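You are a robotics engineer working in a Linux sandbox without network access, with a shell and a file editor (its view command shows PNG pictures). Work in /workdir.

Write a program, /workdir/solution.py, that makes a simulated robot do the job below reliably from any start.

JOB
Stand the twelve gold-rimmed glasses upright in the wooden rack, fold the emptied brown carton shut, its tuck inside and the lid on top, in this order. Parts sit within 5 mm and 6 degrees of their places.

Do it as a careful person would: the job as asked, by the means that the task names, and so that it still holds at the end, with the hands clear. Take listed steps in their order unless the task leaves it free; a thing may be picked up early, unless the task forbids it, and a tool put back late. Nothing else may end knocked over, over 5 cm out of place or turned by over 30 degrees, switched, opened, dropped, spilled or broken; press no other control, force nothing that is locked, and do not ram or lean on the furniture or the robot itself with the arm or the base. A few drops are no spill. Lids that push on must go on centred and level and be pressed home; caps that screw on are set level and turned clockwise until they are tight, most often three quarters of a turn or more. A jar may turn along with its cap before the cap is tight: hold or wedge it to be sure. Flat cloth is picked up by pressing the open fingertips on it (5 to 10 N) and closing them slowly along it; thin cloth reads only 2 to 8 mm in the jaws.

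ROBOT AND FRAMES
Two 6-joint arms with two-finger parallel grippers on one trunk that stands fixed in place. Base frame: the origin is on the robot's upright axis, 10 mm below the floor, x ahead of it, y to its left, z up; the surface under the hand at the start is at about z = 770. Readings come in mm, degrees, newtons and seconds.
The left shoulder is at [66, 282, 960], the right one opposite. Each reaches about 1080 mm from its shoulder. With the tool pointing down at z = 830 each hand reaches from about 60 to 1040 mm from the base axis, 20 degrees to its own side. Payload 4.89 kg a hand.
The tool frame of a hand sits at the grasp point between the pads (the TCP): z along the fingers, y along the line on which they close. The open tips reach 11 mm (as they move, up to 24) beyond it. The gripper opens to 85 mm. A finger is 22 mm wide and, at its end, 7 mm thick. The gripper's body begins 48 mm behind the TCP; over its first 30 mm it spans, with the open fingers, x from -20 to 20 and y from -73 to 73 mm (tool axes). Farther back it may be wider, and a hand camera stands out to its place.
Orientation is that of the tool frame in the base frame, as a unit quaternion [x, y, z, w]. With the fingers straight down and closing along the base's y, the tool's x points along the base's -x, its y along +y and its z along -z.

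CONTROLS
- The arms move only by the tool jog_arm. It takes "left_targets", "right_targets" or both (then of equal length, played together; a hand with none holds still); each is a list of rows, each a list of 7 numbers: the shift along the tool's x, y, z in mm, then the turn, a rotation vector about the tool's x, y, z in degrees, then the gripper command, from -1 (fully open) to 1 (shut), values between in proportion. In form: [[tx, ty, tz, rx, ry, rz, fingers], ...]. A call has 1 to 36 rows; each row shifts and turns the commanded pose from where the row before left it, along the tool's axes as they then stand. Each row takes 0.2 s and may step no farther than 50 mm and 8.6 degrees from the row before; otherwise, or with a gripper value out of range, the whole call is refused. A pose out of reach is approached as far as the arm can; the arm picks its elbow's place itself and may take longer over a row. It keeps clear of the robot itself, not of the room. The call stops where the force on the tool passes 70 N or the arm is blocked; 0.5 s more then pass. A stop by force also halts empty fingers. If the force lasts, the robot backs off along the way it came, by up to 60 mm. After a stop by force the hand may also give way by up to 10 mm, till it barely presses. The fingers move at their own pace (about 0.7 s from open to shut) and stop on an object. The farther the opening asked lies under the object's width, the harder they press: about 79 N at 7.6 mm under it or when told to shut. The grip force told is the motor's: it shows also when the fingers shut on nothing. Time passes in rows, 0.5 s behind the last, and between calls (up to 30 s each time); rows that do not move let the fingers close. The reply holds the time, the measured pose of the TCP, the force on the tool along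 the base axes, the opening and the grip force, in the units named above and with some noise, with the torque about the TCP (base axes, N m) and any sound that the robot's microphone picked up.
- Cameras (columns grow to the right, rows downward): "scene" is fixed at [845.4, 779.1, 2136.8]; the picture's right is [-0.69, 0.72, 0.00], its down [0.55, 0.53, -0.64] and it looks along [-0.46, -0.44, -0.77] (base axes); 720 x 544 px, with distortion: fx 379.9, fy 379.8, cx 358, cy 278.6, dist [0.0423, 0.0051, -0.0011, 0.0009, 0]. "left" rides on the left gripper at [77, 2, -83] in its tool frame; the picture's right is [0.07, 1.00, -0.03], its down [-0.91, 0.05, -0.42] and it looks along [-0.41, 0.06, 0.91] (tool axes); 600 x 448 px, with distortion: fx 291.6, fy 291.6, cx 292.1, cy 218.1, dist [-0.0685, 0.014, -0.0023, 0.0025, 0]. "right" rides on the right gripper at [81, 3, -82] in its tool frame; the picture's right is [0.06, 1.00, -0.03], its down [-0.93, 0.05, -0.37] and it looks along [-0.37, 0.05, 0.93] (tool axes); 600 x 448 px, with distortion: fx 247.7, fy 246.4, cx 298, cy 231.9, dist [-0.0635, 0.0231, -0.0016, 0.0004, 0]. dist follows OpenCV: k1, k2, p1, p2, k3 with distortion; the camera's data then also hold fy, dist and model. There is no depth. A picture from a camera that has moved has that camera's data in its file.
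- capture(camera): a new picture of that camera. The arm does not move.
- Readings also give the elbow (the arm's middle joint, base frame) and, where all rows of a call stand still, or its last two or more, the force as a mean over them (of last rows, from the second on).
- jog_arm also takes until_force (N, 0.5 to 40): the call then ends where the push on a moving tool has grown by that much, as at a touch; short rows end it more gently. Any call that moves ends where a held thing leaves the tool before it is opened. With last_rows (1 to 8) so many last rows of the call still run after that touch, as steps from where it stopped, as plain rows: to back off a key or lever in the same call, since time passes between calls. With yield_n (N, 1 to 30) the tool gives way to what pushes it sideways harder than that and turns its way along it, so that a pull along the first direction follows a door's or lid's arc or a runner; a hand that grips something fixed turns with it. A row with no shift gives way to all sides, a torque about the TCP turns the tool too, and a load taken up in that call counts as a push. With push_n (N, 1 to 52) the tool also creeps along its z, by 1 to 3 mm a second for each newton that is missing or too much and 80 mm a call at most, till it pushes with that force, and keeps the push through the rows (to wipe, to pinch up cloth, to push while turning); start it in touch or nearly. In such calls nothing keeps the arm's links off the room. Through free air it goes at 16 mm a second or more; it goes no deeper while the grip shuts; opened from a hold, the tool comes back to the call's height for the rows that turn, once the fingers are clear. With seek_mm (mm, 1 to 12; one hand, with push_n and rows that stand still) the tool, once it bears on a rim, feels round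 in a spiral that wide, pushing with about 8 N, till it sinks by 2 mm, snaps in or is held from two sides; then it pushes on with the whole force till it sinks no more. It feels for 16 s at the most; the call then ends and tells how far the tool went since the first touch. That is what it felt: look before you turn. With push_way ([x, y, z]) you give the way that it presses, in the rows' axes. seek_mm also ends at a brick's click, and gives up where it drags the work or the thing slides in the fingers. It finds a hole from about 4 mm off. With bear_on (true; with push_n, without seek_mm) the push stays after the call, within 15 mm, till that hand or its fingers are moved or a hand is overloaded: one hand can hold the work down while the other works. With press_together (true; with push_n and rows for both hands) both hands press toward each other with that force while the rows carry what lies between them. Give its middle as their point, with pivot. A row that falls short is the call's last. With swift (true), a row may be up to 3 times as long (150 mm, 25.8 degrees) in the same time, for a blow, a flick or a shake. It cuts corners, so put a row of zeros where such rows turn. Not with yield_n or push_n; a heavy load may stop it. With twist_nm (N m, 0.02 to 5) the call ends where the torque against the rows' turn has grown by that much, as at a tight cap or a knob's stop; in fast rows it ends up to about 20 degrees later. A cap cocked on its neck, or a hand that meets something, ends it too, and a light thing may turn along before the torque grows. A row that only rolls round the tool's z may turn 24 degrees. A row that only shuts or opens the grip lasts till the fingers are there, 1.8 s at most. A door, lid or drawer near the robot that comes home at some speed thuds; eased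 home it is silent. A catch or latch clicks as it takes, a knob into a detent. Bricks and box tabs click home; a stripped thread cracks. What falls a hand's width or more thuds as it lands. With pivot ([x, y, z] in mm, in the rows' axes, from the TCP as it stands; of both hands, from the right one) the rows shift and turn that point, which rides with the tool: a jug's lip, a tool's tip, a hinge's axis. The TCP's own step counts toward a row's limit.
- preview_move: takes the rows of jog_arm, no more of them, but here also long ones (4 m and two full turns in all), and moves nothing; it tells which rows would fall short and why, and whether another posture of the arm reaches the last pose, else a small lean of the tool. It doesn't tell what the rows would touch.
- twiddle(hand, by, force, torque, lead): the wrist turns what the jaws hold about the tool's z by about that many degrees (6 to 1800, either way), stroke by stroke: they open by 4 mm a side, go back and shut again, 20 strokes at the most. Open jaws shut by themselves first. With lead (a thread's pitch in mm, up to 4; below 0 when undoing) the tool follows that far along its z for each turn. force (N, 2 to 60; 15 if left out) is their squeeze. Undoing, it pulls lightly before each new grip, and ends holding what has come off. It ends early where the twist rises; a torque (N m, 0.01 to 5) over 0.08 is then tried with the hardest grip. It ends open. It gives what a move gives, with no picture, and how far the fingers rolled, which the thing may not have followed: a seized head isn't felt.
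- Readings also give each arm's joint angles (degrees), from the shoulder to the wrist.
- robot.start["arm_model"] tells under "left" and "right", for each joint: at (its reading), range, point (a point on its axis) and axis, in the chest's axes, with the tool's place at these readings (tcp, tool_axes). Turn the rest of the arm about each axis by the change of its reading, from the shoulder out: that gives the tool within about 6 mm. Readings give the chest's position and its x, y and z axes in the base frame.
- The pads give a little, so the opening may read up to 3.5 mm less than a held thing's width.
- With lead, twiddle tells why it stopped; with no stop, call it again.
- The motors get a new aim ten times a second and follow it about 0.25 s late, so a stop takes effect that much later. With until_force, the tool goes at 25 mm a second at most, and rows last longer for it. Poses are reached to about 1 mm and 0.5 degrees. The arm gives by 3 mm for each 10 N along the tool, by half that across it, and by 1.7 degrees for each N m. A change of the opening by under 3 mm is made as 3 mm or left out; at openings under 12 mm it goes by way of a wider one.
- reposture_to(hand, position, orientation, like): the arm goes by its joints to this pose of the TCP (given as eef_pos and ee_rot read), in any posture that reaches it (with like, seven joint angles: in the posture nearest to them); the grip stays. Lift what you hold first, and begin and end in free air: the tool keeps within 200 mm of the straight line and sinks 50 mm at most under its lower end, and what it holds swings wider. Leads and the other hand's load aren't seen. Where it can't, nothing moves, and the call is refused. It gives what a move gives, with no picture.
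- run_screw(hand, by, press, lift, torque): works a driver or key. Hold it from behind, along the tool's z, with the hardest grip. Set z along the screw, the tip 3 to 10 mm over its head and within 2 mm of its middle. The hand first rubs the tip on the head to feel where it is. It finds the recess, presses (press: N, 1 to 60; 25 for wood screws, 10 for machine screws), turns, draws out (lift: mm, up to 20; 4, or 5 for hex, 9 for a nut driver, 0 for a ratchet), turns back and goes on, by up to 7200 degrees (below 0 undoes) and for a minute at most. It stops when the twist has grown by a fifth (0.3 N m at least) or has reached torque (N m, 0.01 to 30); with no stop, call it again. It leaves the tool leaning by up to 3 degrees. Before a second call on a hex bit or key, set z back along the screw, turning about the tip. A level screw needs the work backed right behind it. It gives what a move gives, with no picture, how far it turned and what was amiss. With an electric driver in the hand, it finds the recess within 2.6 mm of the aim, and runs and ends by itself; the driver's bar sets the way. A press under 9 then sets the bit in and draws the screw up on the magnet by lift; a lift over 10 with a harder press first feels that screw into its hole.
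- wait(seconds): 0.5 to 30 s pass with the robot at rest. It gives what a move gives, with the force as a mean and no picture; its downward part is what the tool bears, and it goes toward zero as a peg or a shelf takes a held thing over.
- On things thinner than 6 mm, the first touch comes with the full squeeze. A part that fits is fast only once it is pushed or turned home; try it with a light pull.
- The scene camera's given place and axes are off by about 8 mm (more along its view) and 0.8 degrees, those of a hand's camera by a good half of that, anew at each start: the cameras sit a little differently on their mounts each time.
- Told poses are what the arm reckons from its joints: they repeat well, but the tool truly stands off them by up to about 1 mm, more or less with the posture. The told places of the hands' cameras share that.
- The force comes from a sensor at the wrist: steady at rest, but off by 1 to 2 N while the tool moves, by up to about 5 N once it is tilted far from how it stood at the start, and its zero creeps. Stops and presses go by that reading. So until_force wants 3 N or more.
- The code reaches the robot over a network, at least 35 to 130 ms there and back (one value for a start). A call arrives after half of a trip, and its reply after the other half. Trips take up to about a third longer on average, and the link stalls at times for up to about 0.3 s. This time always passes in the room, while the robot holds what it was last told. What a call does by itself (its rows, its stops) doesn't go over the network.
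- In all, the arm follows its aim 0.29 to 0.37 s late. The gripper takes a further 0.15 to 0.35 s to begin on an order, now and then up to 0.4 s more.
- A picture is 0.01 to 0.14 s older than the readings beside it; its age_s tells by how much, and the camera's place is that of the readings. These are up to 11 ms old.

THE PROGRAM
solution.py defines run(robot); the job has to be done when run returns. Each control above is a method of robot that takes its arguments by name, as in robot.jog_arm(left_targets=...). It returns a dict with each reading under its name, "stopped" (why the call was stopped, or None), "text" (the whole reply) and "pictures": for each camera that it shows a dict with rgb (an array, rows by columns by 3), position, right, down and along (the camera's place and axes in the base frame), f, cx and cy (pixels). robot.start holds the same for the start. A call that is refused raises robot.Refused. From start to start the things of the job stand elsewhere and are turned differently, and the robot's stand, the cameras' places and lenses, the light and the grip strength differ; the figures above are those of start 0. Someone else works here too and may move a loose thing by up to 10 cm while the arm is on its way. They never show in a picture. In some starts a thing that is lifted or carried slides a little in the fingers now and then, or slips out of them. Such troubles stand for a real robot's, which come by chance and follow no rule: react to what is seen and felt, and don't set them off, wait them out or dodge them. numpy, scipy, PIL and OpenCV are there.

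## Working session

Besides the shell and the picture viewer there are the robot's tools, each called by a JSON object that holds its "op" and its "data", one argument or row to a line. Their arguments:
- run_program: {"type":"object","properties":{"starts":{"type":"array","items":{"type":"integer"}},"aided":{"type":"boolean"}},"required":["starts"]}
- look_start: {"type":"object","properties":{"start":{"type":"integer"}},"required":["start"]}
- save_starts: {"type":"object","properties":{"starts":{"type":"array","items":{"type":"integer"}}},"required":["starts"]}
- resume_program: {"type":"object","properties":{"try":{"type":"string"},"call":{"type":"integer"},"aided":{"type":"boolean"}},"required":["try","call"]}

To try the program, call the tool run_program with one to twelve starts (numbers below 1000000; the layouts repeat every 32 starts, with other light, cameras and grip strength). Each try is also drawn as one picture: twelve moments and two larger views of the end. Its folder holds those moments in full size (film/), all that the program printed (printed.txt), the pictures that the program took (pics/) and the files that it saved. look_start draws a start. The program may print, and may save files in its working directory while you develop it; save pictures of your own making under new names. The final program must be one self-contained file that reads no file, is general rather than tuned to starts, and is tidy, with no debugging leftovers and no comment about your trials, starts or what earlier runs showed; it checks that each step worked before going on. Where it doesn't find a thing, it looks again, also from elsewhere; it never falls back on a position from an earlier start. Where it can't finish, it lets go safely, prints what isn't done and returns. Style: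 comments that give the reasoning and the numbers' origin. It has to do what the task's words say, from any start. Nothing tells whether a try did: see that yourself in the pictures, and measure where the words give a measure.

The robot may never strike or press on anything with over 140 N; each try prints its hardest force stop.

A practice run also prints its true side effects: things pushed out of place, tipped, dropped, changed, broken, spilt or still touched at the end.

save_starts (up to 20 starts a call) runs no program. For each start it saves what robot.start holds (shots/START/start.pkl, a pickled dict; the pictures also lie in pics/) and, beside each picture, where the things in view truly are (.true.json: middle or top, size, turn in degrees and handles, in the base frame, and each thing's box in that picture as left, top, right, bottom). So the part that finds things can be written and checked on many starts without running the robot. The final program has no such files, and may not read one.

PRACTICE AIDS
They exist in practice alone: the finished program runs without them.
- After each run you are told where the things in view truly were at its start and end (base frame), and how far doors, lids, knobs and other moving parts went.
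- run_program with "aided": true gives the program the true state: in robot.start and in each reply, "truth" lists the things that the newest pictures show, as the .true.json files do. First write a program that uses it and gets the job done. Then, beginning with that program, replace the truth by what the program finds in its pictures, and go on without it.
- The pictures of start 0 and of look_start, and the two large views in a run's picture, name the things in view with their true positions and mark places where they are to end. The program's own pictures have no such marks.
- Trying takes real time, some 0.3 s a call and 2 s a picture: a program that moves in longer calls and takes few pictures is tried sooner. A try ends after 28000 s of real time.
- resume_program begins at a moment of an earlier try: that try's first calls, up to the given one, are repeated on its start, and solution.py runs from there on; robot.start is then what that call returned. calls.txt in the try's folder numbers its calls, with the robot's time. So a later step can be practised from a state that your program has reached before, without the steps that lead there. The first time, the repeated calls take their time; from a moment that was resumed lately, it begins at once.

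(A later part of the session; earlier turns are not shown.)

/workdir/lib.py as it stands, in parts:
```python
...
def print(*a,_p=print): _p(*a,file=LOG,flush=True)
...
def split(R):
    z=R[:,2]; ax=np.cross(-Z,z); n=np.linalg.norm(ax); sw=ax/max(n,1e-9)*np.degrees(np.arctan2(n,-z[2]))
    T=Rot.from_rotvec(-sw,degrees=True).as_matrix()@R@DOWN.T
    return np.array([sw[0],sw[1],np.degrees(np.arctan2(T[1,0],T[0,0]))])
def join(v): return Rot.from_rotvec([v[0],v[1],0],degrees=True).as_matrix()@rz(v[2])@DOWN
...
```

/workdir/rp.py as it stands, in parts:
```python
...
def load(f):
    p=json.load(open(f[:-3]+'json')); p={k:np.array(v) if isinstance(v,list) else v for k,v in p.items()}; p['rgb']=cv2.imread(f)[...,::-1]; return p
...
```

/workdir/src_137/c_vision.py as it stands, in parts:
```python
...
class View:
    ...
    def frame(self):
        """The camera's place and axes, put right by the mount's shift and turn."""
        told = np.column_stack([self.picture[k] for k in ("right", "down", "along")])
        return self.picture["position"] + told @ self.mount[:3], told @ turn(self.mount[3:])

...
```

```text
truly, at the end (base frame, mm): wooden glass rack middle [585.0, 21.0, 831.0], turned 0.0 degrees; gold-rimmed shot glass middle [615.0, -39.0, 861.0], turned -29.0 degrees; gold-rimmed shot glass middle [677.0, -41.0, 861.0], turned 143.0 degrees; gold-rimmed shot glass middle [494.0, 83.0, 861.0], turned -29.0 degrees; gold-rimmed shot glass middle [677.0, 20.0, 861.0], turned 141.0 degrees; gold-rimmed shot glass middle [554.0, 21.0, 861.0], turned 149.0 degrees; gold-rimmed shot glass middle [615.0, 21.0, 861.0], turned -26.0 degrees; gold-rimmed shot glass middle [674.0, 81.0, 861.0], turned 142.0 degrees; gold-rimmed shot glass middle [554.0, -40.0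, 861.0], turned -29.0 degrees; gold-rimmed shot glass middle [493.0, 21.0, 861.0], turned -30.0 degrees; gold-rimmed shot glass middle [615.0, 81.0, 861.0], turned 139.0 degrees; gold-rimmed shot glass middle [493.0, -39.0, 861.0], turned -29.0 degrees; gold-rimmed shot glass middle [555.0, 80.0, 861.0], turned 140.0 degrees; brown carton middle [606.0, 62.0, 785.0], turned -90.0 degrees; kitchen scale tare button middle [601.0, 347.0, 772.0], slid to -0.0 (shut 0.0, open 2.0); brown carton top flap middle [552.0, 62.0, 819.0], turned to -0.0 degrees (shut 0.0, open 100.0)
truly, parts that move: kitchen scale tare button slides from 0 (shut) to 2 (open) mm: -0 at the start, -0 to -0 on the way, -0 at the end; brown carton lid turns from 0 (shut) to 100 (open) degrees: 60 at the start, -0 to 60.4 on the way, -0 at the end; brown carton slotted tuck turns from 0 (shut) to 80 (open) degrees: 40 at the start, -2.1 to 40.1 on the way, 0.4 at the end; brown carton back wall turns from 0 (shut) to 90 (open) degrees: 40.1 at the start, 40.1 to 41.8 on the way, 41.8 at the end; brown carton front wall turns from 0 (shut) to 90 (open) degrees: 90 at the start, 90 to 90 on the way, 90 at the end; brown carton top flap turns from 0 (shut) to 100 (open) degrees: 87 at the start, -0 to 91.3 on the way, -0 at the end
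Done.

start 252: the program ran to its end; ended at 990 s after 422 calls; force stops 0; side effects: none; picture: runs/137_start252/film.png
truly, at the start (base frame, mm): wooden glass rack middle [687.0, -115.0, 776.0], turned -80.0 degrees; gold-rimmed shot glass middle [836.0, 233.0, 800.0], turned -82.0 degrees; gold-rimmed shot glass middle [842.0, 184.0, 800.0], turned -82.0 degrees; gold-rimmed shot glass middle [849.0, 136.0, 800.0], turned -82.0 degrees; gold-rimmed shot glass middle [855.0, 87.0, 800.0], turned -82.0 degrees; gold-rimmed shot glass middle [785.0, 226.0, 800.0], turned -82.0 degrees; gold-rimmed shot glass middle [792.0, 178.0, 800.0], turned -82.0 degrees; gold-rimmed shot glass middle [798.0, 129.0, 800.0], turned -82.0 degrees; gold-rimmed shot glass middle [805.0, 80.0, 800.0], turned -82.0 degrees; gold-rimmed shot glass middle [735.0, 220.0, 800.0], turned -82.0 degrees; gold-rimmed shot glass middle [742.0, 171.0, 800.0], turned -82.0 degrees; gold-rimmed shot glass middle [748.0, 122.0, 800.0], turned -82.0 degrees; gold-rimmed shot glass middle [755.0, 73.0, 800.0], turned -82.0 degrees; brown carton middle [795.0, 153.0, 799.0], turned -82.0 degrees; kitchen scale tare button middle [604.0, 417.0, 787.0], slid to -0.0 (shut 0.0, open 2.0); kitchen scale middle [696.0, 462.0, 777.0], turned -97.0 degrees
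truly, at the end (base frame, mm): wooden glass rack middle [628.0, 84.0, 844.0], turned 14.0 degrees; gold-rimmed shot glass middle [672.0, 34.0, 873.0], turned 11.0 degrees; gold-rimmed shot glass middle [730.0, 47.0, 874.0], turned 154.0 degrees; gold-rimmed shot glass middle [657.0, 91.0, 874.0], turned 9.0 degrees; gold-rimmed shot glass middle [715.0, 105.0, 874.0], turned 153.0 degrees; gold-rimmed shot glass middle [599.0, 77.0, 873.0], turned 145.0 degrees; gold-rimmed shot glass middle [530.0, 122.0, 873.0], turned 11.0 degrees; gold-rimmed shot glass middle [702.0, 163.0, 874.0], turned 154.0 degrees; gold-rimmed shot glass middle [615.0, 20.0, 873.0], turned 11.0 degrees; gold-rimmed shot glass middle [543.0, 64.0, 873.0], turned 11.0 degrees; gold-rimmed shot glass middle [644.0, 149.0, 874.0], turned 153.0 degrees; gold-rimmed shot glass middle [556.0, 5.0, 873.0], turned 11.0 degrees; gold-rimmed shot glass middle [586.0, 134.0, 873.0], turned 152.0 degrees; brown carton middle [639.0, 129.0, 799.0], turned -77.0 degrees; brown carton top flap middle [588.0, 117.0, 833.0], turned to -0.0 degrees (shut 0.0, open 100.0); kitchen scale tare button middle [604.0, 417.0, 787.0], slid to -0.0 (shut 0.0, open 2.0)
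truly, parts that move: kitchen scale tare button slides from 0 (shut) to 2 (open) mm: -0 at the start, -0 to -0 on the way, -0 at the end; brown carton lid turns from 0 (shut) to 100 (open) degrees: 60 at the start, -0 to 60.4 on the way, -0 at the end; brown carton slotted tuck turns from 0 (shut) to 80 (open) degrees: 40 at the start, -0.8 to 40.1 on the way, 1.6 at the end; brown carton front wall turns from 0 (shut) to 90 (open) degrees: 90 at the start, 90 to 90 on the way, 90 at the end; brown carton top flap turns from 0 (shut) to 100 (open) degrees: 87 at the start, -0 to 91.2 on the way, -0 at the end; brown carton back wall turns from 0 (shut) to 90 (open) degrees: 40.1 at the start, 40.1 to 41.6 on the way, 41.6 at the end
Trouble: a glass is not where it was
Done.

start 253: the program ran to its end; ended at 962 s after 400 calls; force stops 0; side effects: none; picture: runs/137_start253/film.png
truly, at the start (base frame, mm): wooden glass rack middle [756.0, -96.0, 768.0], turned -104.0 degrees; gold-rimmed shot glass middle [897.0, 255.0, 794.0], turned -99.0 degrees; gold-rimmed shot glass middle [889.0, 201.0, 794.0], turned -99.0 degrees; gold-rimmed shot glass middle [880.0, 147.0, 794.0], turned -99.0 degrees; gold-rimmed shot glass middle [871.0, 92.0, 794.0], turned -99.0 degrees; gold-rimmed shot glass middle [841.0, 264.0, 794.0], turned -99.0 degrees; gold-rimmed shot glass middle [833.0, 210.0, 794.0], turned -99.0 degrees; gold-rimmed shot glass middle [824.0, 156.0, 794.0], turned -99.0 degrees; gold-rimmed shot glass middle [815.0, 101.0, 794.0], turned -99.0 degrees; gold-rimmed shot glass middle [785.0, 273.0, 794.0], turned -99.0 degrees; gold-rimmed shot glass middle [777.0, 219.0, 794.0], turned -99.0 degrees; gold-rimmed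 shot glass middle [768.0, 164.0, 794.0], turned -99.0 degrees; gold-rimmed shot glass middle [759.0, 110.0, 794.0], turned -99.0 degrees; brown carton middle [828.0, 183.0, 793.0], turned -99.0 degrees; brown carton slotted tuck middle [624.0, 215.0, 771.0], turned to 40.0 degrees (shut 0.0, open 80.0); brown carton top flap middle [645.0, 212.0, 762.0], turned to 87.1 degrees (shut 0.0, open 100.0)
truly, at the end (base frame, mm): wooden glass rack middle [598.0, 150.0, 843.0], turned 0.0 degrees; gold-rimmed shot glass middle [632.0, 150.0, 876.0], turned -12.0 degrees; gold-rimmed shot glass middle [697.0, 150.0, 876.0], turned 139.0 degrees; gold-rimmed shot glass middle [697.0, 85.0, 876.0], turned 5.0 degrees; gold-rimmed shot glass middle [566.0, 150.0, 876.0], turned 127.0 degrees; gold-rimmed shot glass middle [696.0, 218.0, 877.0], turned 140.0 degrees; gold-rimmed shot glass middle [499.0, 150.0, 876.0], turned 5.0 degrees; gold-rimmed shot glass middle [630.0, 218.0, 876.0], turned 141.0 degrees; gold-rimmed shot glass middle [631.0, 84.0, 876.0], turned 5.0 degrees; gold-rimmed shot glass middle [566.0, 84.0, 876.0], turned 5.0 degrees; gold-rimmed shot glass middle [564.0, 216.0, 876.0], turned 141.0 degrees; gold-rimmed shot glass middle [500.0, 83.0, 876.0], turned 4.0 degrees; gold-rimmed shot glass middle [497.0, 217.0, 876.0], turned 141.0 degrees; brown carton middle [621.0, 193.0, 793.0], turned -90.0 degrees; brown carton top flap middle [561.0, 193.0, 831.0], turned to -0.0 degrees (shut 0.0, open 100.0); brown carton front wall middle [533.0, 193.0, 795.0], turned to 0.4 degrees (shut 0.0, open 90.0)
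truly, parts that move: brown carton slotted tuck turns from 0 (shut) to 80 (open) degrees: 40 at the start, -0.8 to 40.2 on the way, 0.5 at the end; brown carton top flap turns from 0 (shut) to 100 (open) degrees: 87.1 at the start, -0 to 91.2 on the way, -0 at the end; kitchen scale tare button slides from 0 (shut) to 2 (open) mm: -0 at the start, -0 to -0 on the way, -0 at the end; brown carton lid turns from 0 (shut) to 100 (open) degrees: 60 at the start, -0 to 60.7 on the way, -0 at the end; brown carton back wall turns from 0 (shut) to 90 (open) degrees: 40.2 at the start, 40.2 to 42.5 on the way, 42.5 at the end; brown carton front wall turns from 0 (shut) to 90 (open) degrees: 90 at the start, 0.4 to 90 on the way, 0.4 at the end
Done.

start 254: the program ran to its end; ended at 956 s after 407 calls; force stops 0; side effects: none; picture: runs/137_start254/film.png
truly, at the start (base frame, mm): wooden glass rack middle [838.0, -19.0, 761.0], turned -75.0 degrees; gold-rimmed shot glass middle [914.0, 323.0, 784.0], turned -101.0 degrees; gold-rimmed shot glass middle [905.0, 275.0, 784.0], turned -101.0 degrees; gold-rimmed shot glass middle [896.0, 227.0, 784.0], turned -101.0 degrees; gold-rimmed shot glass middle [887.0, 180.0, 784.0], turned -101.0 degrees; gold-rimmed shot glass middle [865.0, 332.0, 784.0], turned -101.0 degrees; gold-rimmed shot glass middle [856.0, 284.0, 784.0], turned -101.0 degrees; gold-rimmed shot glass middle [847.0, 237.0, 784.0], turned -101.0 degrees; gold-rimmed shot glass middle [838.0, 189.0, 784.0], turned -101.0 degrees; gold-rimmed shot glass middle [816.0, 342.0, 784.0], turned -101.0 degrees; gold-rimmed shot glass middle [807.0, 294.0, 784.0], turned -101.0 degrees; gold-rimmed shot glass middle [798.0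, 246.0, 784.0], turned -101.0 degrees; gold-rimmed shot glass middle [789.0, 198.0, 784.0], turned -101.0 degrees; brown carton middle [851.0, 261.0, 783.0], turned -101.0 degrees; kitchen scale tare button middle [651.0, 475.0, 772.0], slid to -0.0 (shut 0.0, open 2.0); brown carton slotted tuck middle [672.0, 294.0, 764.0], turned to 40.0 degrees (shut 0.0, open 80.0)
truly, at the end (base frame, mm): wooden glass rack middle [617.0, 215.0, 828.0], turned -1.0 degrees; gold-rimmed shot glass middle [531.0, 275.0, 857.0], turned -27.0 degrees; gold-rimmed shot glass middle [702.0, 154.0, 857.0], turned 145.0 degrees; gold-rimmed shot glass middle [644.0, 155.0, 857.0], turned -27.0 degrees; gold-rimmed shot glass middle [706.0, 213.0, 857.0], turned 138.0 degrees; gold-rimmed shot glass middle [590.0, 215.0, 857.0], turned 152.0 degrees; gold-rimmed shot glass middle [646.0, 215.0, 857.0], turned -12.0 degrees; gold-rimmed shot glass middle [707.0, 271.0, 857.0], turned 139.0 degrees; gold-rimmed shot glass middle [529.0, 218.0, 857.0], turned -27.0 degrees; gold-rimmed shot glass middle [586.0, 158.0, 857.0], turned -28.0 degrees; gold-rimmed shot glass middle [647.0, 273.0, 857.0], turned 142.0 degrees; gold-rimmed shot glass middle [529.0, 160.0, 857.0], turned -27.0 degrees; gold-rimmed shot glass middle [589.0, 274.0, 857.0], turned 138.0 degrees; brown carton middle [639.0, 254.0, 783.0], turned -91.0 degrees; brown carton top flap middle [587.0, 255.0, 817.0], turned to -0.0 degrees (shut 0.0, open 100.0); brown carton front wall middle [562.0, 255.0, 785.0], turned to 0.4 degrees (shut 0.0, open 90.0)
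truly, parts that move: kitchen scale tare button slides from 0 (shut) to 2 (open) mm: -0 at the start, -0 to -0 on the way, -0 at the end; brown carton slotted tuck turns from 0 (shut) to 80 (open) degrees: 40 at the start, 0.8 to 40.1 on the way, 3 at the end; brown carton top flap turns from 0 (shut) to 100 (open) degrees: 87 at the start, -0 to 91.3 on the way, -0 at the end; brown carton lid turns from 0 (shut) to 100 (open) degrees: 60 at the start, -0 to 60.4 on the way, -0 at the end; brown carton back wall turns from 0 (shut) to 90 (open) degrees: 40.1 at the start, 40.1 to 41.6 on the way, 41.6 at the end; brown carton front wall turns from 0 (shut) to 90 (open) degrees: 90 at the start, 0.4 to 90 on the way, 0.4 at the end
Done.

start 255: the program ran to its end; ended at 953 s after 392 calls; force stops 0; side effects: none; picture: runs/137_start255/film.png
truly, at the start (base frame, mm): wooden glass rack middle [679.0, -31.0, 765.0], turned -88.0 degrees; gold-rimmed shot glass middle [770.0, 324.0, 791.0], turned -101.0 degrees; gold-rimmed shot glass middle [760.0, 271.0, 791.0], turned -101.0 degrees; gold-rimmed shot glass middle [750.0, 218.0, 791.0], turned -101.0 degrees; gold-rimmed shot glass middle [740.0, 165.0, 791.0], turned -101.0 degrees; gold-rimmed shot glass middle [716.0, 334.0, 791.0], turned -101.0 degrees; gold-rimmed shot glass middle [706.0, 281.0, 791.0], turned -101.0 degrees; gold-rimmed shot glass middle [696.0, 228.0, 791.0], turned -101.0 degrees; gold-rimmed shot glass middle [686.0, 175.0, 791.0], turned -101.0 degrees; gold-rimmed shot glass middle [661.0, 344.0, 791.0], turned -101.0 degrees; gold-rimmed shot glass middle [651.0, 291.0, 791.0], turned -101.0 degrees; gold-rimmed shot glass middle [641.0, 238.0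, 791.0], turned -101.0 degrees; gold-rimmed shot glass middle [631.0, 185.0, 791.0], turned -101.0 degrees; brown carton middle [701.0, 255.0, 790.0], turned -101.0 degrees; kitchen scale tare button middle [506.0, 524.0, 774.0], slid to -0.0 (shut 0.0, open 2.0); kitchen scale middle [600.0, 565.0, 764.0], turned -99.0 degrees
truly, at the end (base frame, mm): wooden glass rack middle [539.0, 194.0, 839.0], turned 0.0 degrees; gold-rimmed shot glass middle [441.0, 260.0, 871.0], turned -13.0 degrees; gold-rimmed shot glass middle [635.0, 129.0, 871.0], turned 141.0 degrees; gold-rimmed shot glass middle [570.0, 192.0, 871.0], turned -13.0 degrees; gold-rimmed shot glass middle [637.0, 192.0, 872.0], turned 139.0 degrees; gold-rimmed shot glass middle [507.0, 193.0, 871.0], turned 143.0 degrees; gold-rimmed shot glass middle [571.0, 130.0, 871.0], turned -13.0 degrees; gold-rimmed shot glass middle [636.0, 259.0, 872.0], turned 140.0 degrees; gold-rimmed shot glass middle [441.0, 194.0, 871.0], turned -14.0 degrees; gold-rimmed shot glass middle [506.0, 128.0, 871.0], turned -14.0 degrees; gold-rimmed shot glass middle [572.0, 258.0, 871.0], turned 139.0 degrees; gold-rimmed shot glass middle [441.0, 130.0, 871.0], turned -13.0 degrees; gold-rimmed shot glass middle [506.0, 259.0, 871.0], turned 139.0 degrees; brown carton middle [562.0, 236.0, 790.0], turned -90.0 degrees; brown carton top flap middle [504.0, 236.0, 827.0], turned to -0.0 degrees (shut 0.0, open 100.0); brown carton lid middle [582.0, 236.0, 829.0], turned to -0.0 degrees (shut 0.0, open 100.0)
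truly, parts that move: kitchen scale tare button slides from 0 (shut) to 2 (open) mm: -0 at the start, -0 to -0 on the way, -0 at the end; brown carton lid turns from 0 (shut) to 100 (open) degrees: 60 at the start, -0 to 60.6 on the way, -0 at the end; brown carton slotted tuck turns from 0 (shut) to 80 (open) degrees: 40 at the start, -0.2 to 40.2 on the way, 3.7 at the end; brown carton top flap turns from 0 (shut) to 100 (open) degrees: 87.1 at the start, -0 to 91.2 on the way, -0 at the end; brown carton back wall turns from 0 (shut) to 90 (open) degrees: 40.2 at the start, 40.2 to 42.3 on the way, 42.3 at the end; brown carton front wall turns from 0 (shut) to 90 (open) degrees: 90 at the start, 90 to 90 on the way, 90 at the end
Done.

start 256: the program ran to its end; ended at 941 s after 393 calls; force stops 0; side effects: none; picture: runs/137_start256/film.png
truly, at the start (base frame, mm): wooden glass rack middle [694.0, -105.0, 778.0], turned -74.0 degrees; gold-rimmed shot glass middle [853.0, 236.0, 803.0], turned -93.0 degrees; gold-rimmed shot glass middle [850.0, 185.0, 803.0], turned -93.0 degrees; gold-rimmed shot glass middle [848.0, 134.0, 803.0], turned -93.0 degrees; gold-rimmed shot glass middle [845.0, 83.0, 803.0], turned -93.0 degrees; gold-rimmed shot glass middle [800.0, 239.0, 803.0], turned -93.0 degrees; gold-rimmed shot glass middle [798.0, 188.0, 803.0], turned -93.0 degrees; gold-rimmed shot glass middle [795.0, 137.0, 803.0], turned -93.0 degrees; gold-rimmed shot glass middle [792.0, 85.0, 803.0], turned -93.0 degrees; gold-rimmed shot glass middle [747.0, 242.0, 803.0], turned -93.0 degrees; gold-rimmed shot glass middle [745.0, 191.0, 803.0], turned -93.0 degrees; gold-rimmed shot glass middle [742.0, 139.0, 803.0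], turned -93.0 degrees; gold-rimmed shot glass middle [739.0, 88.0, 803.0], turned -93.0 degrees; brown carton middle [796.0, 162.0, 802.0], turned -93.0 degrees; kitchen scale tare button middle [664.0, 374.0, 789.0], slid to -0.0 (shut 0.0, open 2.0); kitchen scale middle [687.0, 474.0, 778.0], turned -46.0 degrees
truly, at the end (base frame, mm): wooden glass rack middle [616.0, 124.0, 849.0], turned 0.0 degrees; gold-rimmed shot glass middle [646.0, 60.0, 880.0], turned -20.0 degrees; gold-rimmed shot glass middle [710.0, 61.0, 880.0], turned 142.0 degrees; gold-rimmed shot glass middle [649.0, 124.0, 880.0], turned -3.0 degrees; gold-rimmed shot glass middle [708.0, 124.0, 880.0], turned 141.0 degrees; gold-rimmed shot glass middle [586.0, 123.0, 880.0], turned 157.0 degrees; gold-rimmed shot glass middle [523.0, 187.0, 880.0], turned -20.0 degrees; gold-rimmed shot glass middle [710.0, 186.0, 880.0], turned 142.0 degrees; gold-rimmed shot glass middle [584.0, 62.0, 880.0], turned -19.0 degrees; gold-rimmed shot glass middle [524.0, 125.0, 880.0], turned -19.0 degrees; gold-rimmed shot glass middle [647.0, 186.0, 880.0], turned 142.0 degrees; gold-rimmed shot glass middle [522.0, 61.0, 880.0], turned -20.0 degrees; gold-rimmed shot glass middle [585.0, 187.0, 880.0], turned 140.0 degrees; brown carton middle [635.0, 166.0, 802.0], turned -90.0 degrees; brown carton top flap middle [580.0, 166.0, 837.0], turned to -0.0 degrees (shut 0.0, open 100.0); brown carton front wall middle [554.0, 167.0, 804.0], turned to 0.4 degrees (shut 0.0, open 90.0)
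truly, parts that move: kitchen scale tare button slides from 0 (shut) to 2 (open) mm: -0 at the start, -0 to -0 on the way, -0 at the end; brown carton lid turns from 0 (shut) to 100 (open) degrees: 60 at the start, -0 to 60.5 on the way, -0 at the end; brown carton slotted tuck turns from 0 (shut) to 80 (open) degrees: 40 at the start, -0.3 to 40.1 on the way, 3.1 at the end; brown carton front wall turns from 0 (shut) to 90 (open) degrees: 90 at the start, 0.4 to 90 on the way, 0.4 at the end; brown carton top flap turns from 0 (shut) to 100 (open) degrees: 87.1 at the start, -0 to 92.4 on the way, -0 at the end; brown carton back wall turns from 0 (shut) to 90 (open) degrees: 40.1 at the start, 40.1 to 42.1 on the way, 42.1 at the end
Done.

start 257: the program ran to its end; ended at 945 s after 408 calls; force stops 0; side effects: none; picture: runs/137_start257/film.png
truly, at the start (base frame, mm): wooden glass rack middle [757.0, -52.0, 770.0], turned -94.0 degrees; gold-rimmed shot glass middle [911.0, 290.0, 795.0], turned -107.0 degrees; gold-rimmed shot glass middle [896.0, 241.0, 795.0], turned -107.0 degrees; gold-rimmed shot glass middle [880.0, 191.0, 795.0], turned -107.0 degrees; gold-rimmed shot glass middle [864.0, 141.0, 795.0], turned -107.0 degrees; gold-rimmed shot glass middle [860.0, 306.0, 795.0], turned -107.0 degrees; gold-rimmed shot glass middle [845.0, 257.0, 795.0], turned -107.0 degrees; gold-rimmed shot glass middle [829.0, 207.0, 795.0], turned -107.0 degrees; gold-rimmed shot glass middle [813.0, 157.0, 795.0], turned -107.0 degrees; gold-rimmed shot glass middle [809.0, 322.0, 795.0], turned -107.0 degrees; gold-rimmed shot glass middle [794.0, 273.0, 795.0], turned -107.0 degrees; gold-rimmed shot glass middle [778.0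, 223.0, 795.0], turned -107.0 degrees; gold-rimmed shot glass middle [762.0, 173.0, 795.0], turned -107.0 degrees; brown carton middle [837.0, 232.0, 794.0], turned -107.0 degrees; brown carton slotted tuck middle [651.0, 290.0, 773.0], turned to 40.0 degrees (shut 0.0, open 80.0); brown carton top flap middle [669.0, 285.0, 764.0], turned to 87.1 degrees (shut 0.0, open 100.0)
truly, at the end (base frame, mm): wooden glass rack middle [617.0, 171.0, 841.0], turned -1.0 degrees; gold-rimmed shot glass middle [709.0, 109.0, 873.0], turned -15.0 degrees; gold-rimmed shot glass middle [711.0, 170.0, 873.0], turned 139.0 degrees; gold-rimmed shot glass middle [650.0, 170.0, 873.0], turned -19.0 degrees; gold-rimmed shot glass middle [584.0, 171.0, 873.0], turned 138.0 degrees; gold-rimmed shot glass middle [712.0, 233.0, 873.0], turned 141.0 degrees; gold-rimmed shot glass middle [646.0, 108.0, 873.0], turned -16.0 degrees; gold-rimmed shot glass middle [649.0, 234.0, 873.0], turned 139.0 degrees; gold-rimmed shot glass middle [523.0, 175.0, 872.0], turned -15.0 degrees; gold-rimmed shot glass middle [584.0, 111.0, 872.0], turned -15.0 degrees; gold-rimmed shot glass middle [586.0, 233.0, 873.0], turned 140.0 degrees; gold-rimmed shot glass middle [522.0, 113.0, 872.0], turned -16.0 degrees; gold-rimmed shot glass middle [524.0, 237.0, 872.0], turned 142.0 degrees; brown carton middle [636.0, 213.0, 794.0], turned -91.0 degrees; brown carton top flap middle [580.0, 214.0, 829.0], turned to -0.0 degrees (shut 0.0, open 100.0); brown carton front wall middle [553.0, 215.0, 796.0], turned to 0.4 degrees (shut 0.0, open 90.0)
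truly, parts that move: brown carton slotted tuck turns from 0 (shut) to 80 (open) degrees: 40 at the start, 0.2 to 40.1 on the way, 3 at the end; brown carton top flap turns from 0 (shut) to 100 (open) degrees: 87.1 at the start, -0 to 90.7 on the way, -0 at the end; brown carton lid turns from 0 (shut) to 100 (open) degrees: 60 at the start, -0 to 60.5 on the way, -0 at the end; brown carton front wall turns from 0 (shut) to 90 (open) degrees: 90 at the start, 0.4 to 90 on the way, 0.4 at the end; brown carton back wall turns from 0 (shut) to 90 (open) degrees: 40.1 at the start, 40.1 to 42.1 on the way, 42.1 at the end; kitchen scale tare button slides from 0 (shut) to 2 (open) mm: -0 at the start, -0 to -0 on the way, -0 at the end
Done.

start 258: the program ran to its end; ended at 906 s after 398 calls; force stops 0; side effects: none; picture: runs/137_start258/film.png
truly, at the start (base frame, mm): wooden glass rack middle [736.0, -100.0, 765.0], turned -101.0 degrees; gold-rimmed shot glass middle [898.0, 244.0, 791.0], turned -101.0 degrees; gold-rimmed shot glass middle [888.0, 190.0, 791.0], turned -101.0 degrees; gold-rimmed shot glass middle [877.0, 136.0, 791.0], turned -101.0 degrees; gold-rimmed shot glass middle [867.0, 83.0, 791.0], turned -101.0 degrees; gold-rimmed shot glass middle [843.0, 255.0, 791.0], turned -101.0 degrees; gold-rimmed shot glass middle [833.0, 201.0, 791.0], turned -101.0 degrees; gold-rimmed shot glass middle [822.0, 147.0, 791.0], turned -101.0 degrees; gold-rimmed shot glass middle [812.0, 93.0, 791.0], turned -101.0 degrees; gold-rimmed shot glass middle [788.0, 265.0, 791.0], turned -101.0 degrees; gold-rimmed shot glass middle [777.0, 212.0, 791.0], turned -101.0 degrees; gold-rimmed shot glass middle [767.0,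 158.0, 791.0], turned -101.0 degrees; gold-rimmed shot glass middle [756.0, 104.0, 791.0], turned -101.0 degrees; brown carton middle [827.0, 174.0, 790.0], turned -101.0 degrees; kitchen scale tare button middle [639.0, 383.0, 774.0], slid to -0.0 (shut 0.0, open 2.0); brown carton slotted tuck middle [626.0, 213.0, 768.0], turned to 40.0 degrees (shut 0.0, open 80.0)
truly, at the end (base frame, mm): wooden glass rack middle [592.0, 140.0, 840.0], turned 0.0 degrees; gold-rimmed shot glass middle [690.0, 74.0, 873.0], turned 1.0 degrees; gold-rimmed shot glass middle [690.0, 142.0, 873.0], turned 141.0 degrees; gold-rimmed shot glass middle [625.0, 140.0, 873.0], turned -13.0 degrees; gold-rimmed shot glass middle [560.0, 140.0, 873.0], turned 126.0 degrees; gold-rimmed shot glass middle [690.0, 205.0, 873.0], turned 147.0 degrees; gold-rimmed shot glass middle [491.0, 140.0, 873.0], turned 0.0 degrees; gold-rimmed shot glass middle [624.0, 207.0, 873.0], turned 142.0 degrees; gold-rimmed shot glass middle [625.0, 75.0, 873.0], turned -1.0 degrees; gold-rimmed shot glass middle [557.0, 75.0, 873.0], turned 1.0 degrees; gold-rimmed shot glass middle [558.0, 208.0, 873.0], turned 142.0 degrees; gold-rimmed shot glass middle [492.0, 74.0, 873.0], turned 0.0 degrees; gold-rimmed shot glass middle [494.0, 207.0, 873.0], turned 139.0 degrees; brown carton middle [615.0, 184.0, 790.0], turned -90.0 degrees; brown carton top flap middle [556.0, 184.0, 828.0], turned to -0.0 degrees (shut 0.0, open 100.0); brown carton front wall middle [528.0, 184.0, 792.0], turned to 0.4 degrees (shut 0.0, open 90.0)
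truly, parts that move: kitchen scale tare button slides from 0 (shut) to 2 (open) mm: -0 at the start, -0 to -0 on the way, -0 at the end; brown carton slotted tuck turns from 0 (shut) to 80 (open) degrees: 40 at the start, -1.2 to 40.2 on the way, -0.4 at the end; brown carton lid turns from 0 (shut) to 100 (open) degrees: 60 at the start, -0 to 60.6 on the way, -0 at the end; brown carton front wall turns from 0 (shut) to 90 (open) degrees: 90 at the start, 0.4 to 90 on the way, 0.4 at the end; brown carton back wall turns from 0 (shut) to 90 (open) degrees: 40.2 at the start, 40.2 to 42.3 on the way, 42.3 at the end; brown carton top flap turns from 0 (shut) to 100 (open) degrees: 87.7 at the start, -0 to 90.3 on the way, -0 at the end
Done.

start 259: the program ran to its end; ended at 900 s after 392 calls; force stops 0; side effects: none; picture: runs/137_start259/film.png
truly, at the start (base frame, mm): wooden glass rack middle [670.0, -179.0, 762.0], turned -96.0 degrees; gold-rimmed shot glass middle [841.0, 163.0, 789.0], turned -94.0 degrees; gold-rimmed shot glass middle [838.0, 108.0, 789.0], turned -94.0 degrees; gold-rimmed shot glass middle [834.0, 52.0, 789.0], turned -94.0 degrees; gold-rimmed shot glass middle [831.0, -3.0, 789.0], turned -94.0 degrees; gold-rimmed shot glass middle [784.0, 167.0, 789.0], turned -94.0 degrees; gold-rimmed shot glass middle [781.0, 111.0, 789.0], turned -94.0 degrees; gold-rimmed shot glass middle [777.0, 56.0, 789.0], turned -94.0 degrees; gold-rimmed shot glass middle [774.0, 0.0, 789.0], turned -94.0 degrees; gold-rimmed shot glass middle [727.0, 170.0, 789.0], turned -94.0 degrees; gold-rimmed shot glass middle [724.0, 115.0, 789.0], turned -94.0 degrees; gold-rimmed shot glass middle [720.0, 59.0, 789.0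], turned -94.0 degrees; gold-rimmed shot glass middle [717.0, 4.0, 789.0], turned -94.0 degrees; brown carton middle [779.0, 84.0, 787.0], turned -94.0 degrees; kitchen scale tare button middle [612.0, 327.0, 771.0], slid to -0.0 (shut 0.0, open 2.0); kitchen scale middle [683.0, 399.0, 761.0], turned -77.0 degrees
truly, at the end (base frame, mm): wooden glass rack middle [571.0, 59.0, 838.0], turned 1.0 degrees; gold-rimmed shot glass middle [468.0, 124.0, 871.0], turned 3.0 degrees; gold-rimmed shot glass middle [673.0, -7.0, 872.0], turned 141.0 degrees; gold-rimmed shot glass middle [603.0, 60.0, 872.0], turned -5.0 degrees; gold-rimmed shot glass middle [670.0, 63.0, 872.0], turned 142.0 degrees; gold-rimmed shot glass middle [537.0, 57.0, 872.0], turned 136.0 degrees; gold-rimmed shot glass middle [605.0, -7.0, 872.0], turned 4.0 degrees; gold-rimmed shot glass middle [670.0, 129.0, 872.0], turned 142.0 degrees; gold-rimmed shot glass middle [470.0, 58.0, 871.0], turned 3.0 degrees; gold-rimmed shot glass middle [538.0, -9.0, 872.0], turned 4.0 degrees; gold-rimmed shot glass middle [601.0, 128.0, 872.0], turned 144.0 degrees; gold-rimmed shot glass middle [472.0, -10.0, 871.0], turned 3.0 degrees; gold-rimmed shot glass middle [535.0, 126.0, 872.0], turned 146.0 degrees; brown carton middle [594.0, 102.0, 787.0], turned -89.0 degrees; kitchen scale tare button middle [612.0, 327.0, 771.0], slid to -0.0 (shut 0.0, open 2.0); brown carton top flap middle [534.0, 101.0, 825.0], turned to -0.0 degrees (shut 0.0, open 100.0)
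truly, parts that move: kitchen scale tare button slides from 0 (shut) to 2 (open) mm: -0 at the start, -0 to -0 on the way, -0 at the end; brown carton lid turns from 0 (shut) to 100 (open) degrees: 60 at the start, -0 to 60.6 on the way, -0 at the end; brown carton front wall turns from 0 (shut) to 90 (open) degrees: 90 at the start, 90 to 90 on the way, 90 at the end; brown carton slotted tuck turns from 0 (shut) to 80 (open) degrees: 40 at the start, -1.4 to 40.2 on the way, 0.3 at the end; brown carton back wall turns from 0 (shut) to 90 (open) degrees: 40.3 at the start, 40.3 to 42.3 on the way, 42.3 at the end; brown carton top flap turns from 0 (shut) to 100 (open) degrees: 87.6 at the start, -0 to 91.4 on the way, -0 at the end
Done.
```

```bash
cd /workdir && python3 - <<'E'
import numpy as np, glob, cv2
D={248:((613,166,0),"517 230 710 103 644 166 708 165 580 165 644 103 709 230 517 168 581 104 644 229 516 100 581 230"),
249:((601,197,0),"634 131 699 133 503 263 698 200 569 198 633 199 700 264 570 134 504 199 634 263 504 133 568 262"),
250:((570,195,4),"672 135 666 203 601 196 536 192 663 266 607 133 597 263 473 190 543 128 530 257 478 121 467 251"),
251:((585,21,0),"615 -39 677 -41 494 83 677 20 554 21 615 21 674 81 554 -40 493 21 615 81 493 -39 555 80"),
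252:((628,84,14),"672 34 730 47 657 91 715 105 599 77 530 122 702 163 615 20 543 64 644 149 556 5 586 134"),
253:((598,150,0),"632 150 697 150 697 85 566 150 696 218 499 150 630 218 631 84 566 84 564 216 500 83 497 217"),
254:((617,215,-1),"531 275 702 154 644 155 706 213 590 215 646 215 707 271 529 218 586 158 647 273 529 160 589 274"),
255:((539,194,0),"441 260 635 129 570 192 637 192 507 193 571 130 636 259 441 194 506 128 572 258 441 130 506 259"),
256:((616,124,0),"646 60 710 61 649 124 708 124 586 123 523 187 710 186 584 62 524 125 647 186 522 61 585 187"),
257:((617,171,-1),"709 109 711 170 650 170 584 171 712 233 646 108 649 234 523 175 584 111 586 233 522 113 524 237"),
258:((592,140,0),"690 74 690 142 625 140 560 140 690 205 491 140 624 207 625 75 557 75 558 208 492 74 494 207"),
259:((571,59,1),"468 124 673 -7 603 60 670 63 537 57 605 -7 670 129 470 58 538 -9 601 128 472 -10 535 126")}
for s,((x,y,a),g) in D.items():
    p=np.array(g.split(),float).reshape(-1,2)-[x,y]; z=(p[:,0]+1j*p[:,1])*np.exp(-1j*np.radians(a))
    k=(np.floor(z.real/62)+.5)+1j*np.round(z.imag/62); pitch=(z*k.conj()).real.sum()/(abs(k)**2).sum()
    print(s,len(set(k)),'pockets; worst offset %.1f mm'%abs(z-pitch*k).max())
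ims=[]
for s in D:
    im=cv2.imread(sorted(glob.glob(f'runs/137_start{s}/film/*'))[-1]) if 0 else None
print(sorted(glob.glob('runs/137_start248/film/*')))
E
```

```text
248 12 pockets; worst offset 2.4 mm
249 12 pockets; worst offset 3.1 mm
250 12 pockets; worst offset 3.1 mm
251 12 pockets; worst offset 2.2 mm
252 12 pockets; worst offset 3.3 mm
253 12 pockets; worst offset 2.2 mm
254 12 pockets; worst offset 2.2 mm
255 12 pockets; worst offset 2.5 mm
256 12 pockets; worst offset 2.0 mm
257 12 pockets; worst offset 2.8 mm
258 12 pockets; worst offset 2.2 mm
259 12 pockets; worst offset 2.8 mm
['runs/137_start248/film/00_0s.png', 'runs/137_start248/film/01_38s.png', 'runs/137_start248/film/02_65s.png', 'runs/137_start248/film/03_109s.png', 'runs/137_start248/film/04_157s.png', 'runs/137_start248/film/05_222s.png', 'runs/137_start248/film/06_288s.png', 'runs/137_start248/film/07_401s.png', 'runs/137_start248/film/08_558s.png', 'runs/137_start248/film/09_732s.png', 'runs/137_start248/film/10_818s.png', 'runs/137_start248/film/11_948s.png']
```

```bash
cd /workdir && python3 - <<'E'
import numpy as np, glob, cv2, json
C={248:(633,207),249:(624,241),250:(589,238),251:(606,62),252:(639,129),253:(621,193),254:(639,254),255:(562,236),256:(635,166),257:(636,213),258:(615,184),259:(594,102)}
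ims=[]
for s,xy in C.items():
    im=cv2.imread(sorted(glob.glob(f'runs/137_start{s}/film/*'))[-1])
    p=json.load(open(sorted(glob.glob(f'runs/137_start{s}/pics/*scene.json'))[0]))
    d=np.array([*xy,820])-p['position']; k=im.shape[1]/720
    u=int(k*(p['cx']+p['f']*(d@p['right'])/(d@p['along']))); v=int(k*(p['cy']+p['f']*(d@p['down'])/(d@p['along'])))
    w,h=int(80*k),int(60*k)
    c=cv2.resize(im[v-h:v+h,u-w:u+w],(440,330),interpolation=cv2.INTER_CUBIC); cv2.putText(c,str(s),(5,22),0,.7,(0,255,255),2); ims.append(c)
cv2.imwrite('v/a.png',np.vstack([np.hstack(ims[i:i+4]) for i in (0,4,8)]))
E
grep -n "not where it was" -B22 -A6 src/f_glasses.py
```

```text
35-                 for twist, lean in ((40, 8), (0, 0), (-40, 8))]
36-        for seat in SEATS:
37-            top = self.carton.at(cell(seat))
38-            plain = np.mean([find_rim(view, top, self.size, 3)[2] for view in views])
39-            if 0.55 < plain < 0.85:  # From afar, a rim in shade and a foot with gold shining through look alike.
40-                close = self.left.fingers(3).look_at(top, 170, rz(self.carton.yaw) @ DOWN)
41-                plain = find_rim(close, top, self.size, 3)[2]
42-            (self.upturned if plain < 0.85 else self.upright).append(seat)  # A rim that shows whole scores 1.
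43-
44-    def shares(self, for_left):
45-        """The free pockets for the left hand (so many nearest to it) and for the right, farthest first."""
46-        def farthest(hand, seats):
47-            return sorted(seats, key=lambda seat: hand.spare(self.seated(seat)))
48-
49-        free = farthest(self.left, set(SEATS) - self.racked)
50-        split = len(free) - for_left
51-        return free[split:], farthest(self.right, free[:split])
52-
53-    def take_from_inside(self, hand, view, rim, axis=Z):
54-        """Lifts an upright glass clear of its neighbours by spreading the fingers 30 mm inside it."""
55-        rim, _, plain = find_rim(view, rim, self.size, 12, axis)
56-        if plain < PLAIN:
57:            raise Trouble("a glass is not where it was")
58-        tool = turn(np.degrees(np.cross(Z, axis))) @ hand.tool
59-        hand.to(rim + 29 * axis, tool).arrive().to(rim + 28 * axis, tool)
60-        if hand.feel(-34 * axis, step=5):
61-            raise Trouble("the fingers did not get into a glass")
62-        hand.grip(GLASS_RIM * self.size - 28)  # The fingers' backs meet the wall 4 mm short of this.
63-        hand.load = Load(hand, rim, axis, 0)
```

View /workdir/v/a.png

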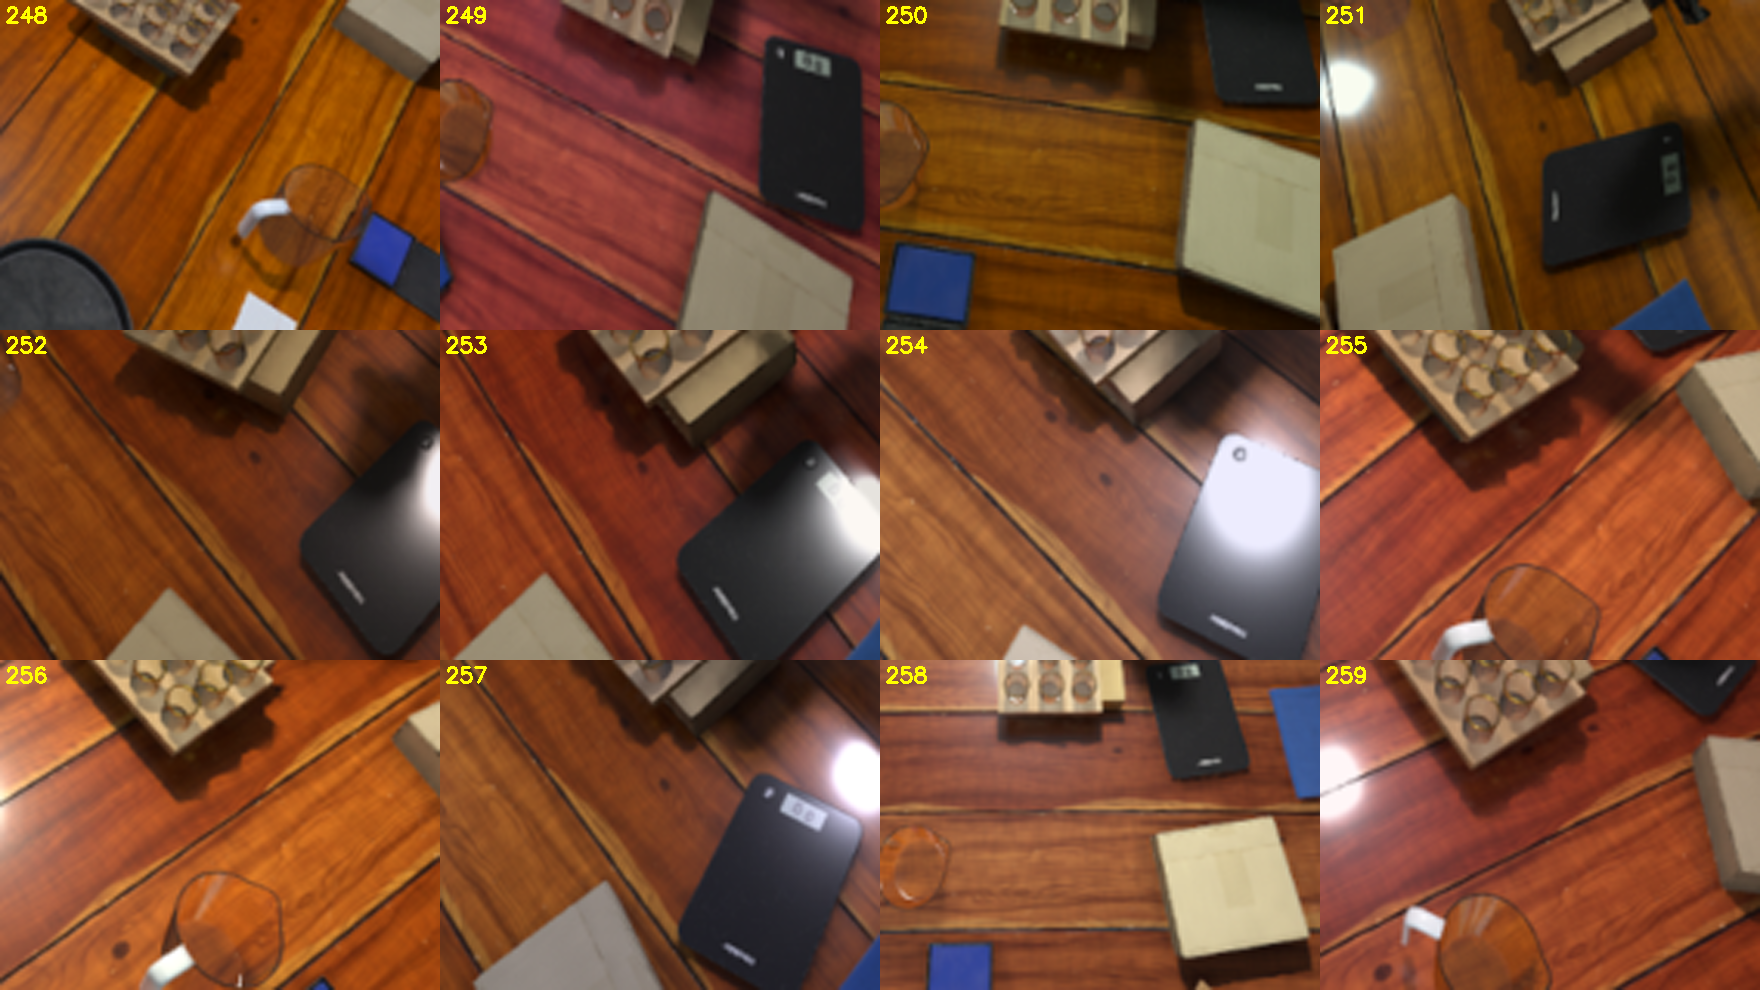

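```bash
cd /workdir && python3 - <<'E'
import numpy as np, glob, cv2, json
num=lambda f:int(f.split('/')[-1].split('_')[0])
ims=[]
for s in range(248,260):
    f=sorted(glob.glob(f'runs/137_start{s}/pics/*left.png'),key=num)[-2]
    c=cv2.resize(cv2.imread(f),(440,330),interpolation=cv2.INTER_AREA); cv2.putText(c,str(s),(5,22),0,.7,(0,255,255),2); ims.append(c)
cv2.imwrite('v/b.png',np.vstack([np.hstack(ims[i:i+4]) for i in (0,4,8)]))
for s in (251,252): print(s,''.join(f.split('_')[-1][0] for f in sorted(glob.glob(f'runs/137_start{s}/pics/*.png'),key=num)))
print([num(f) for f in sorted(glob.glob(f'runs/137_start252/pics/*.png'),key=num)])
E
```

```text
251 slrlrllllrrrrllllllllllllllllllllllrrrlrrrlrrrlrrrlllrrrlrrrlrlrrrrrrrrrrrrll
252 slrlrllllrrrrllllllllllllllllllllllrrrlrrrlrrrlrrrlllllrrrlrrrlrlrrrrrrrrrrrrrrrrrrrrrrrll
[0, 0, 0, 4, 8, 12, 15, 18, 20, 24, 27, 29, 32, 36, 39, 41, 44, 51, 60, 63, 70, 79, 81, 89, 97, 99, 107, 115, 117, 124, 132, 134, 141, 149, 151, 165, 171, 178, 182, 196, 201, 209, 212, 226, 232, 239, 242, 256, 261, 269, 272, 274, 276, 278, 280, 294, 299, 307, 310, 323, 329, 336, 339, 344, 354, 372, 374, 383, 393, 406, 412, 419, 422, 427, 429, 432, 434, 436, 438, 440, 442, 444, 446, 450, 456, 463, 467, 470, 473, 475]
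```

View /workdir/v/b.png

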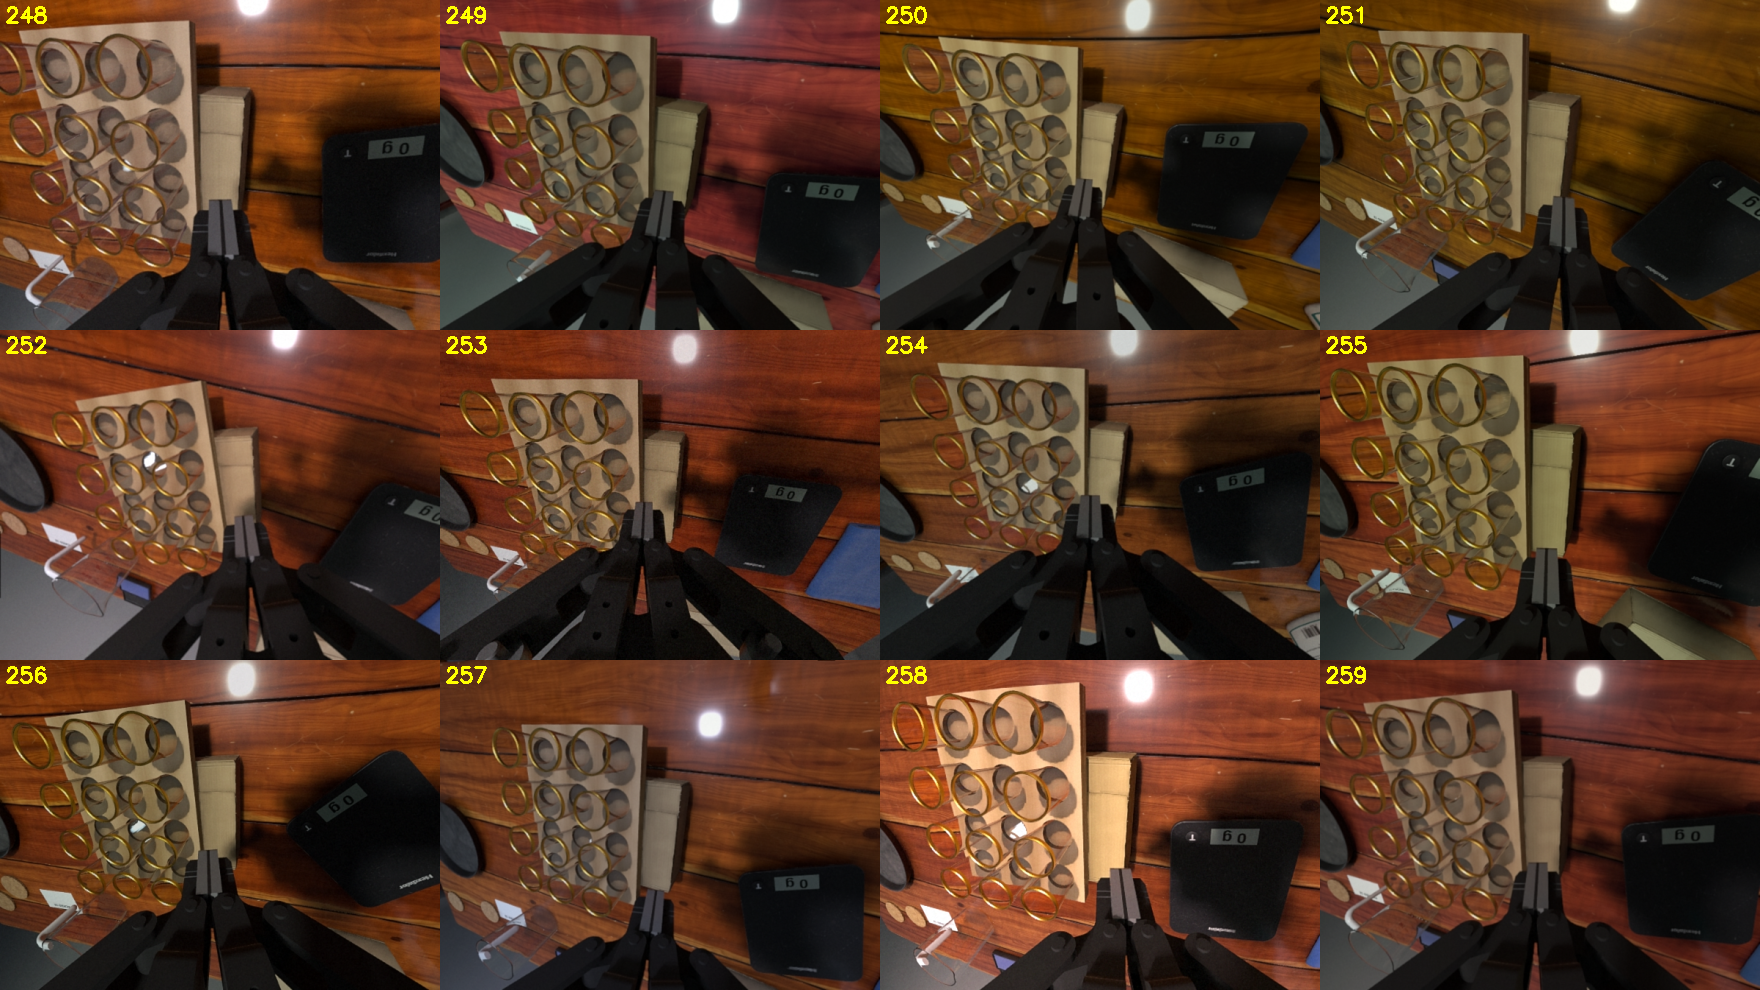

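```bash
cd /workdir && python3 - <<'E'
import cv2,numpy as np
cv2.imwrite('v/a.png',np.hstack([cv2.imread(f'runs/137_start252/pics/{n}_right.png') for n in (412,427,456)]))
E
cmp solution.py runs/137_start252/solution.py && cmp solution.py /tmp/final_137.py && echo same; grep -n -i "open(\|pickle\|truth\|trial\|start [0-9]" solution.py; grep -n "print(" solution.py
```

```text
same
1577:            print("Trouble:", trouble)
1582:    print("Not done: " + "; ".join(job.undone()) if job.undone() else "Done.")
```

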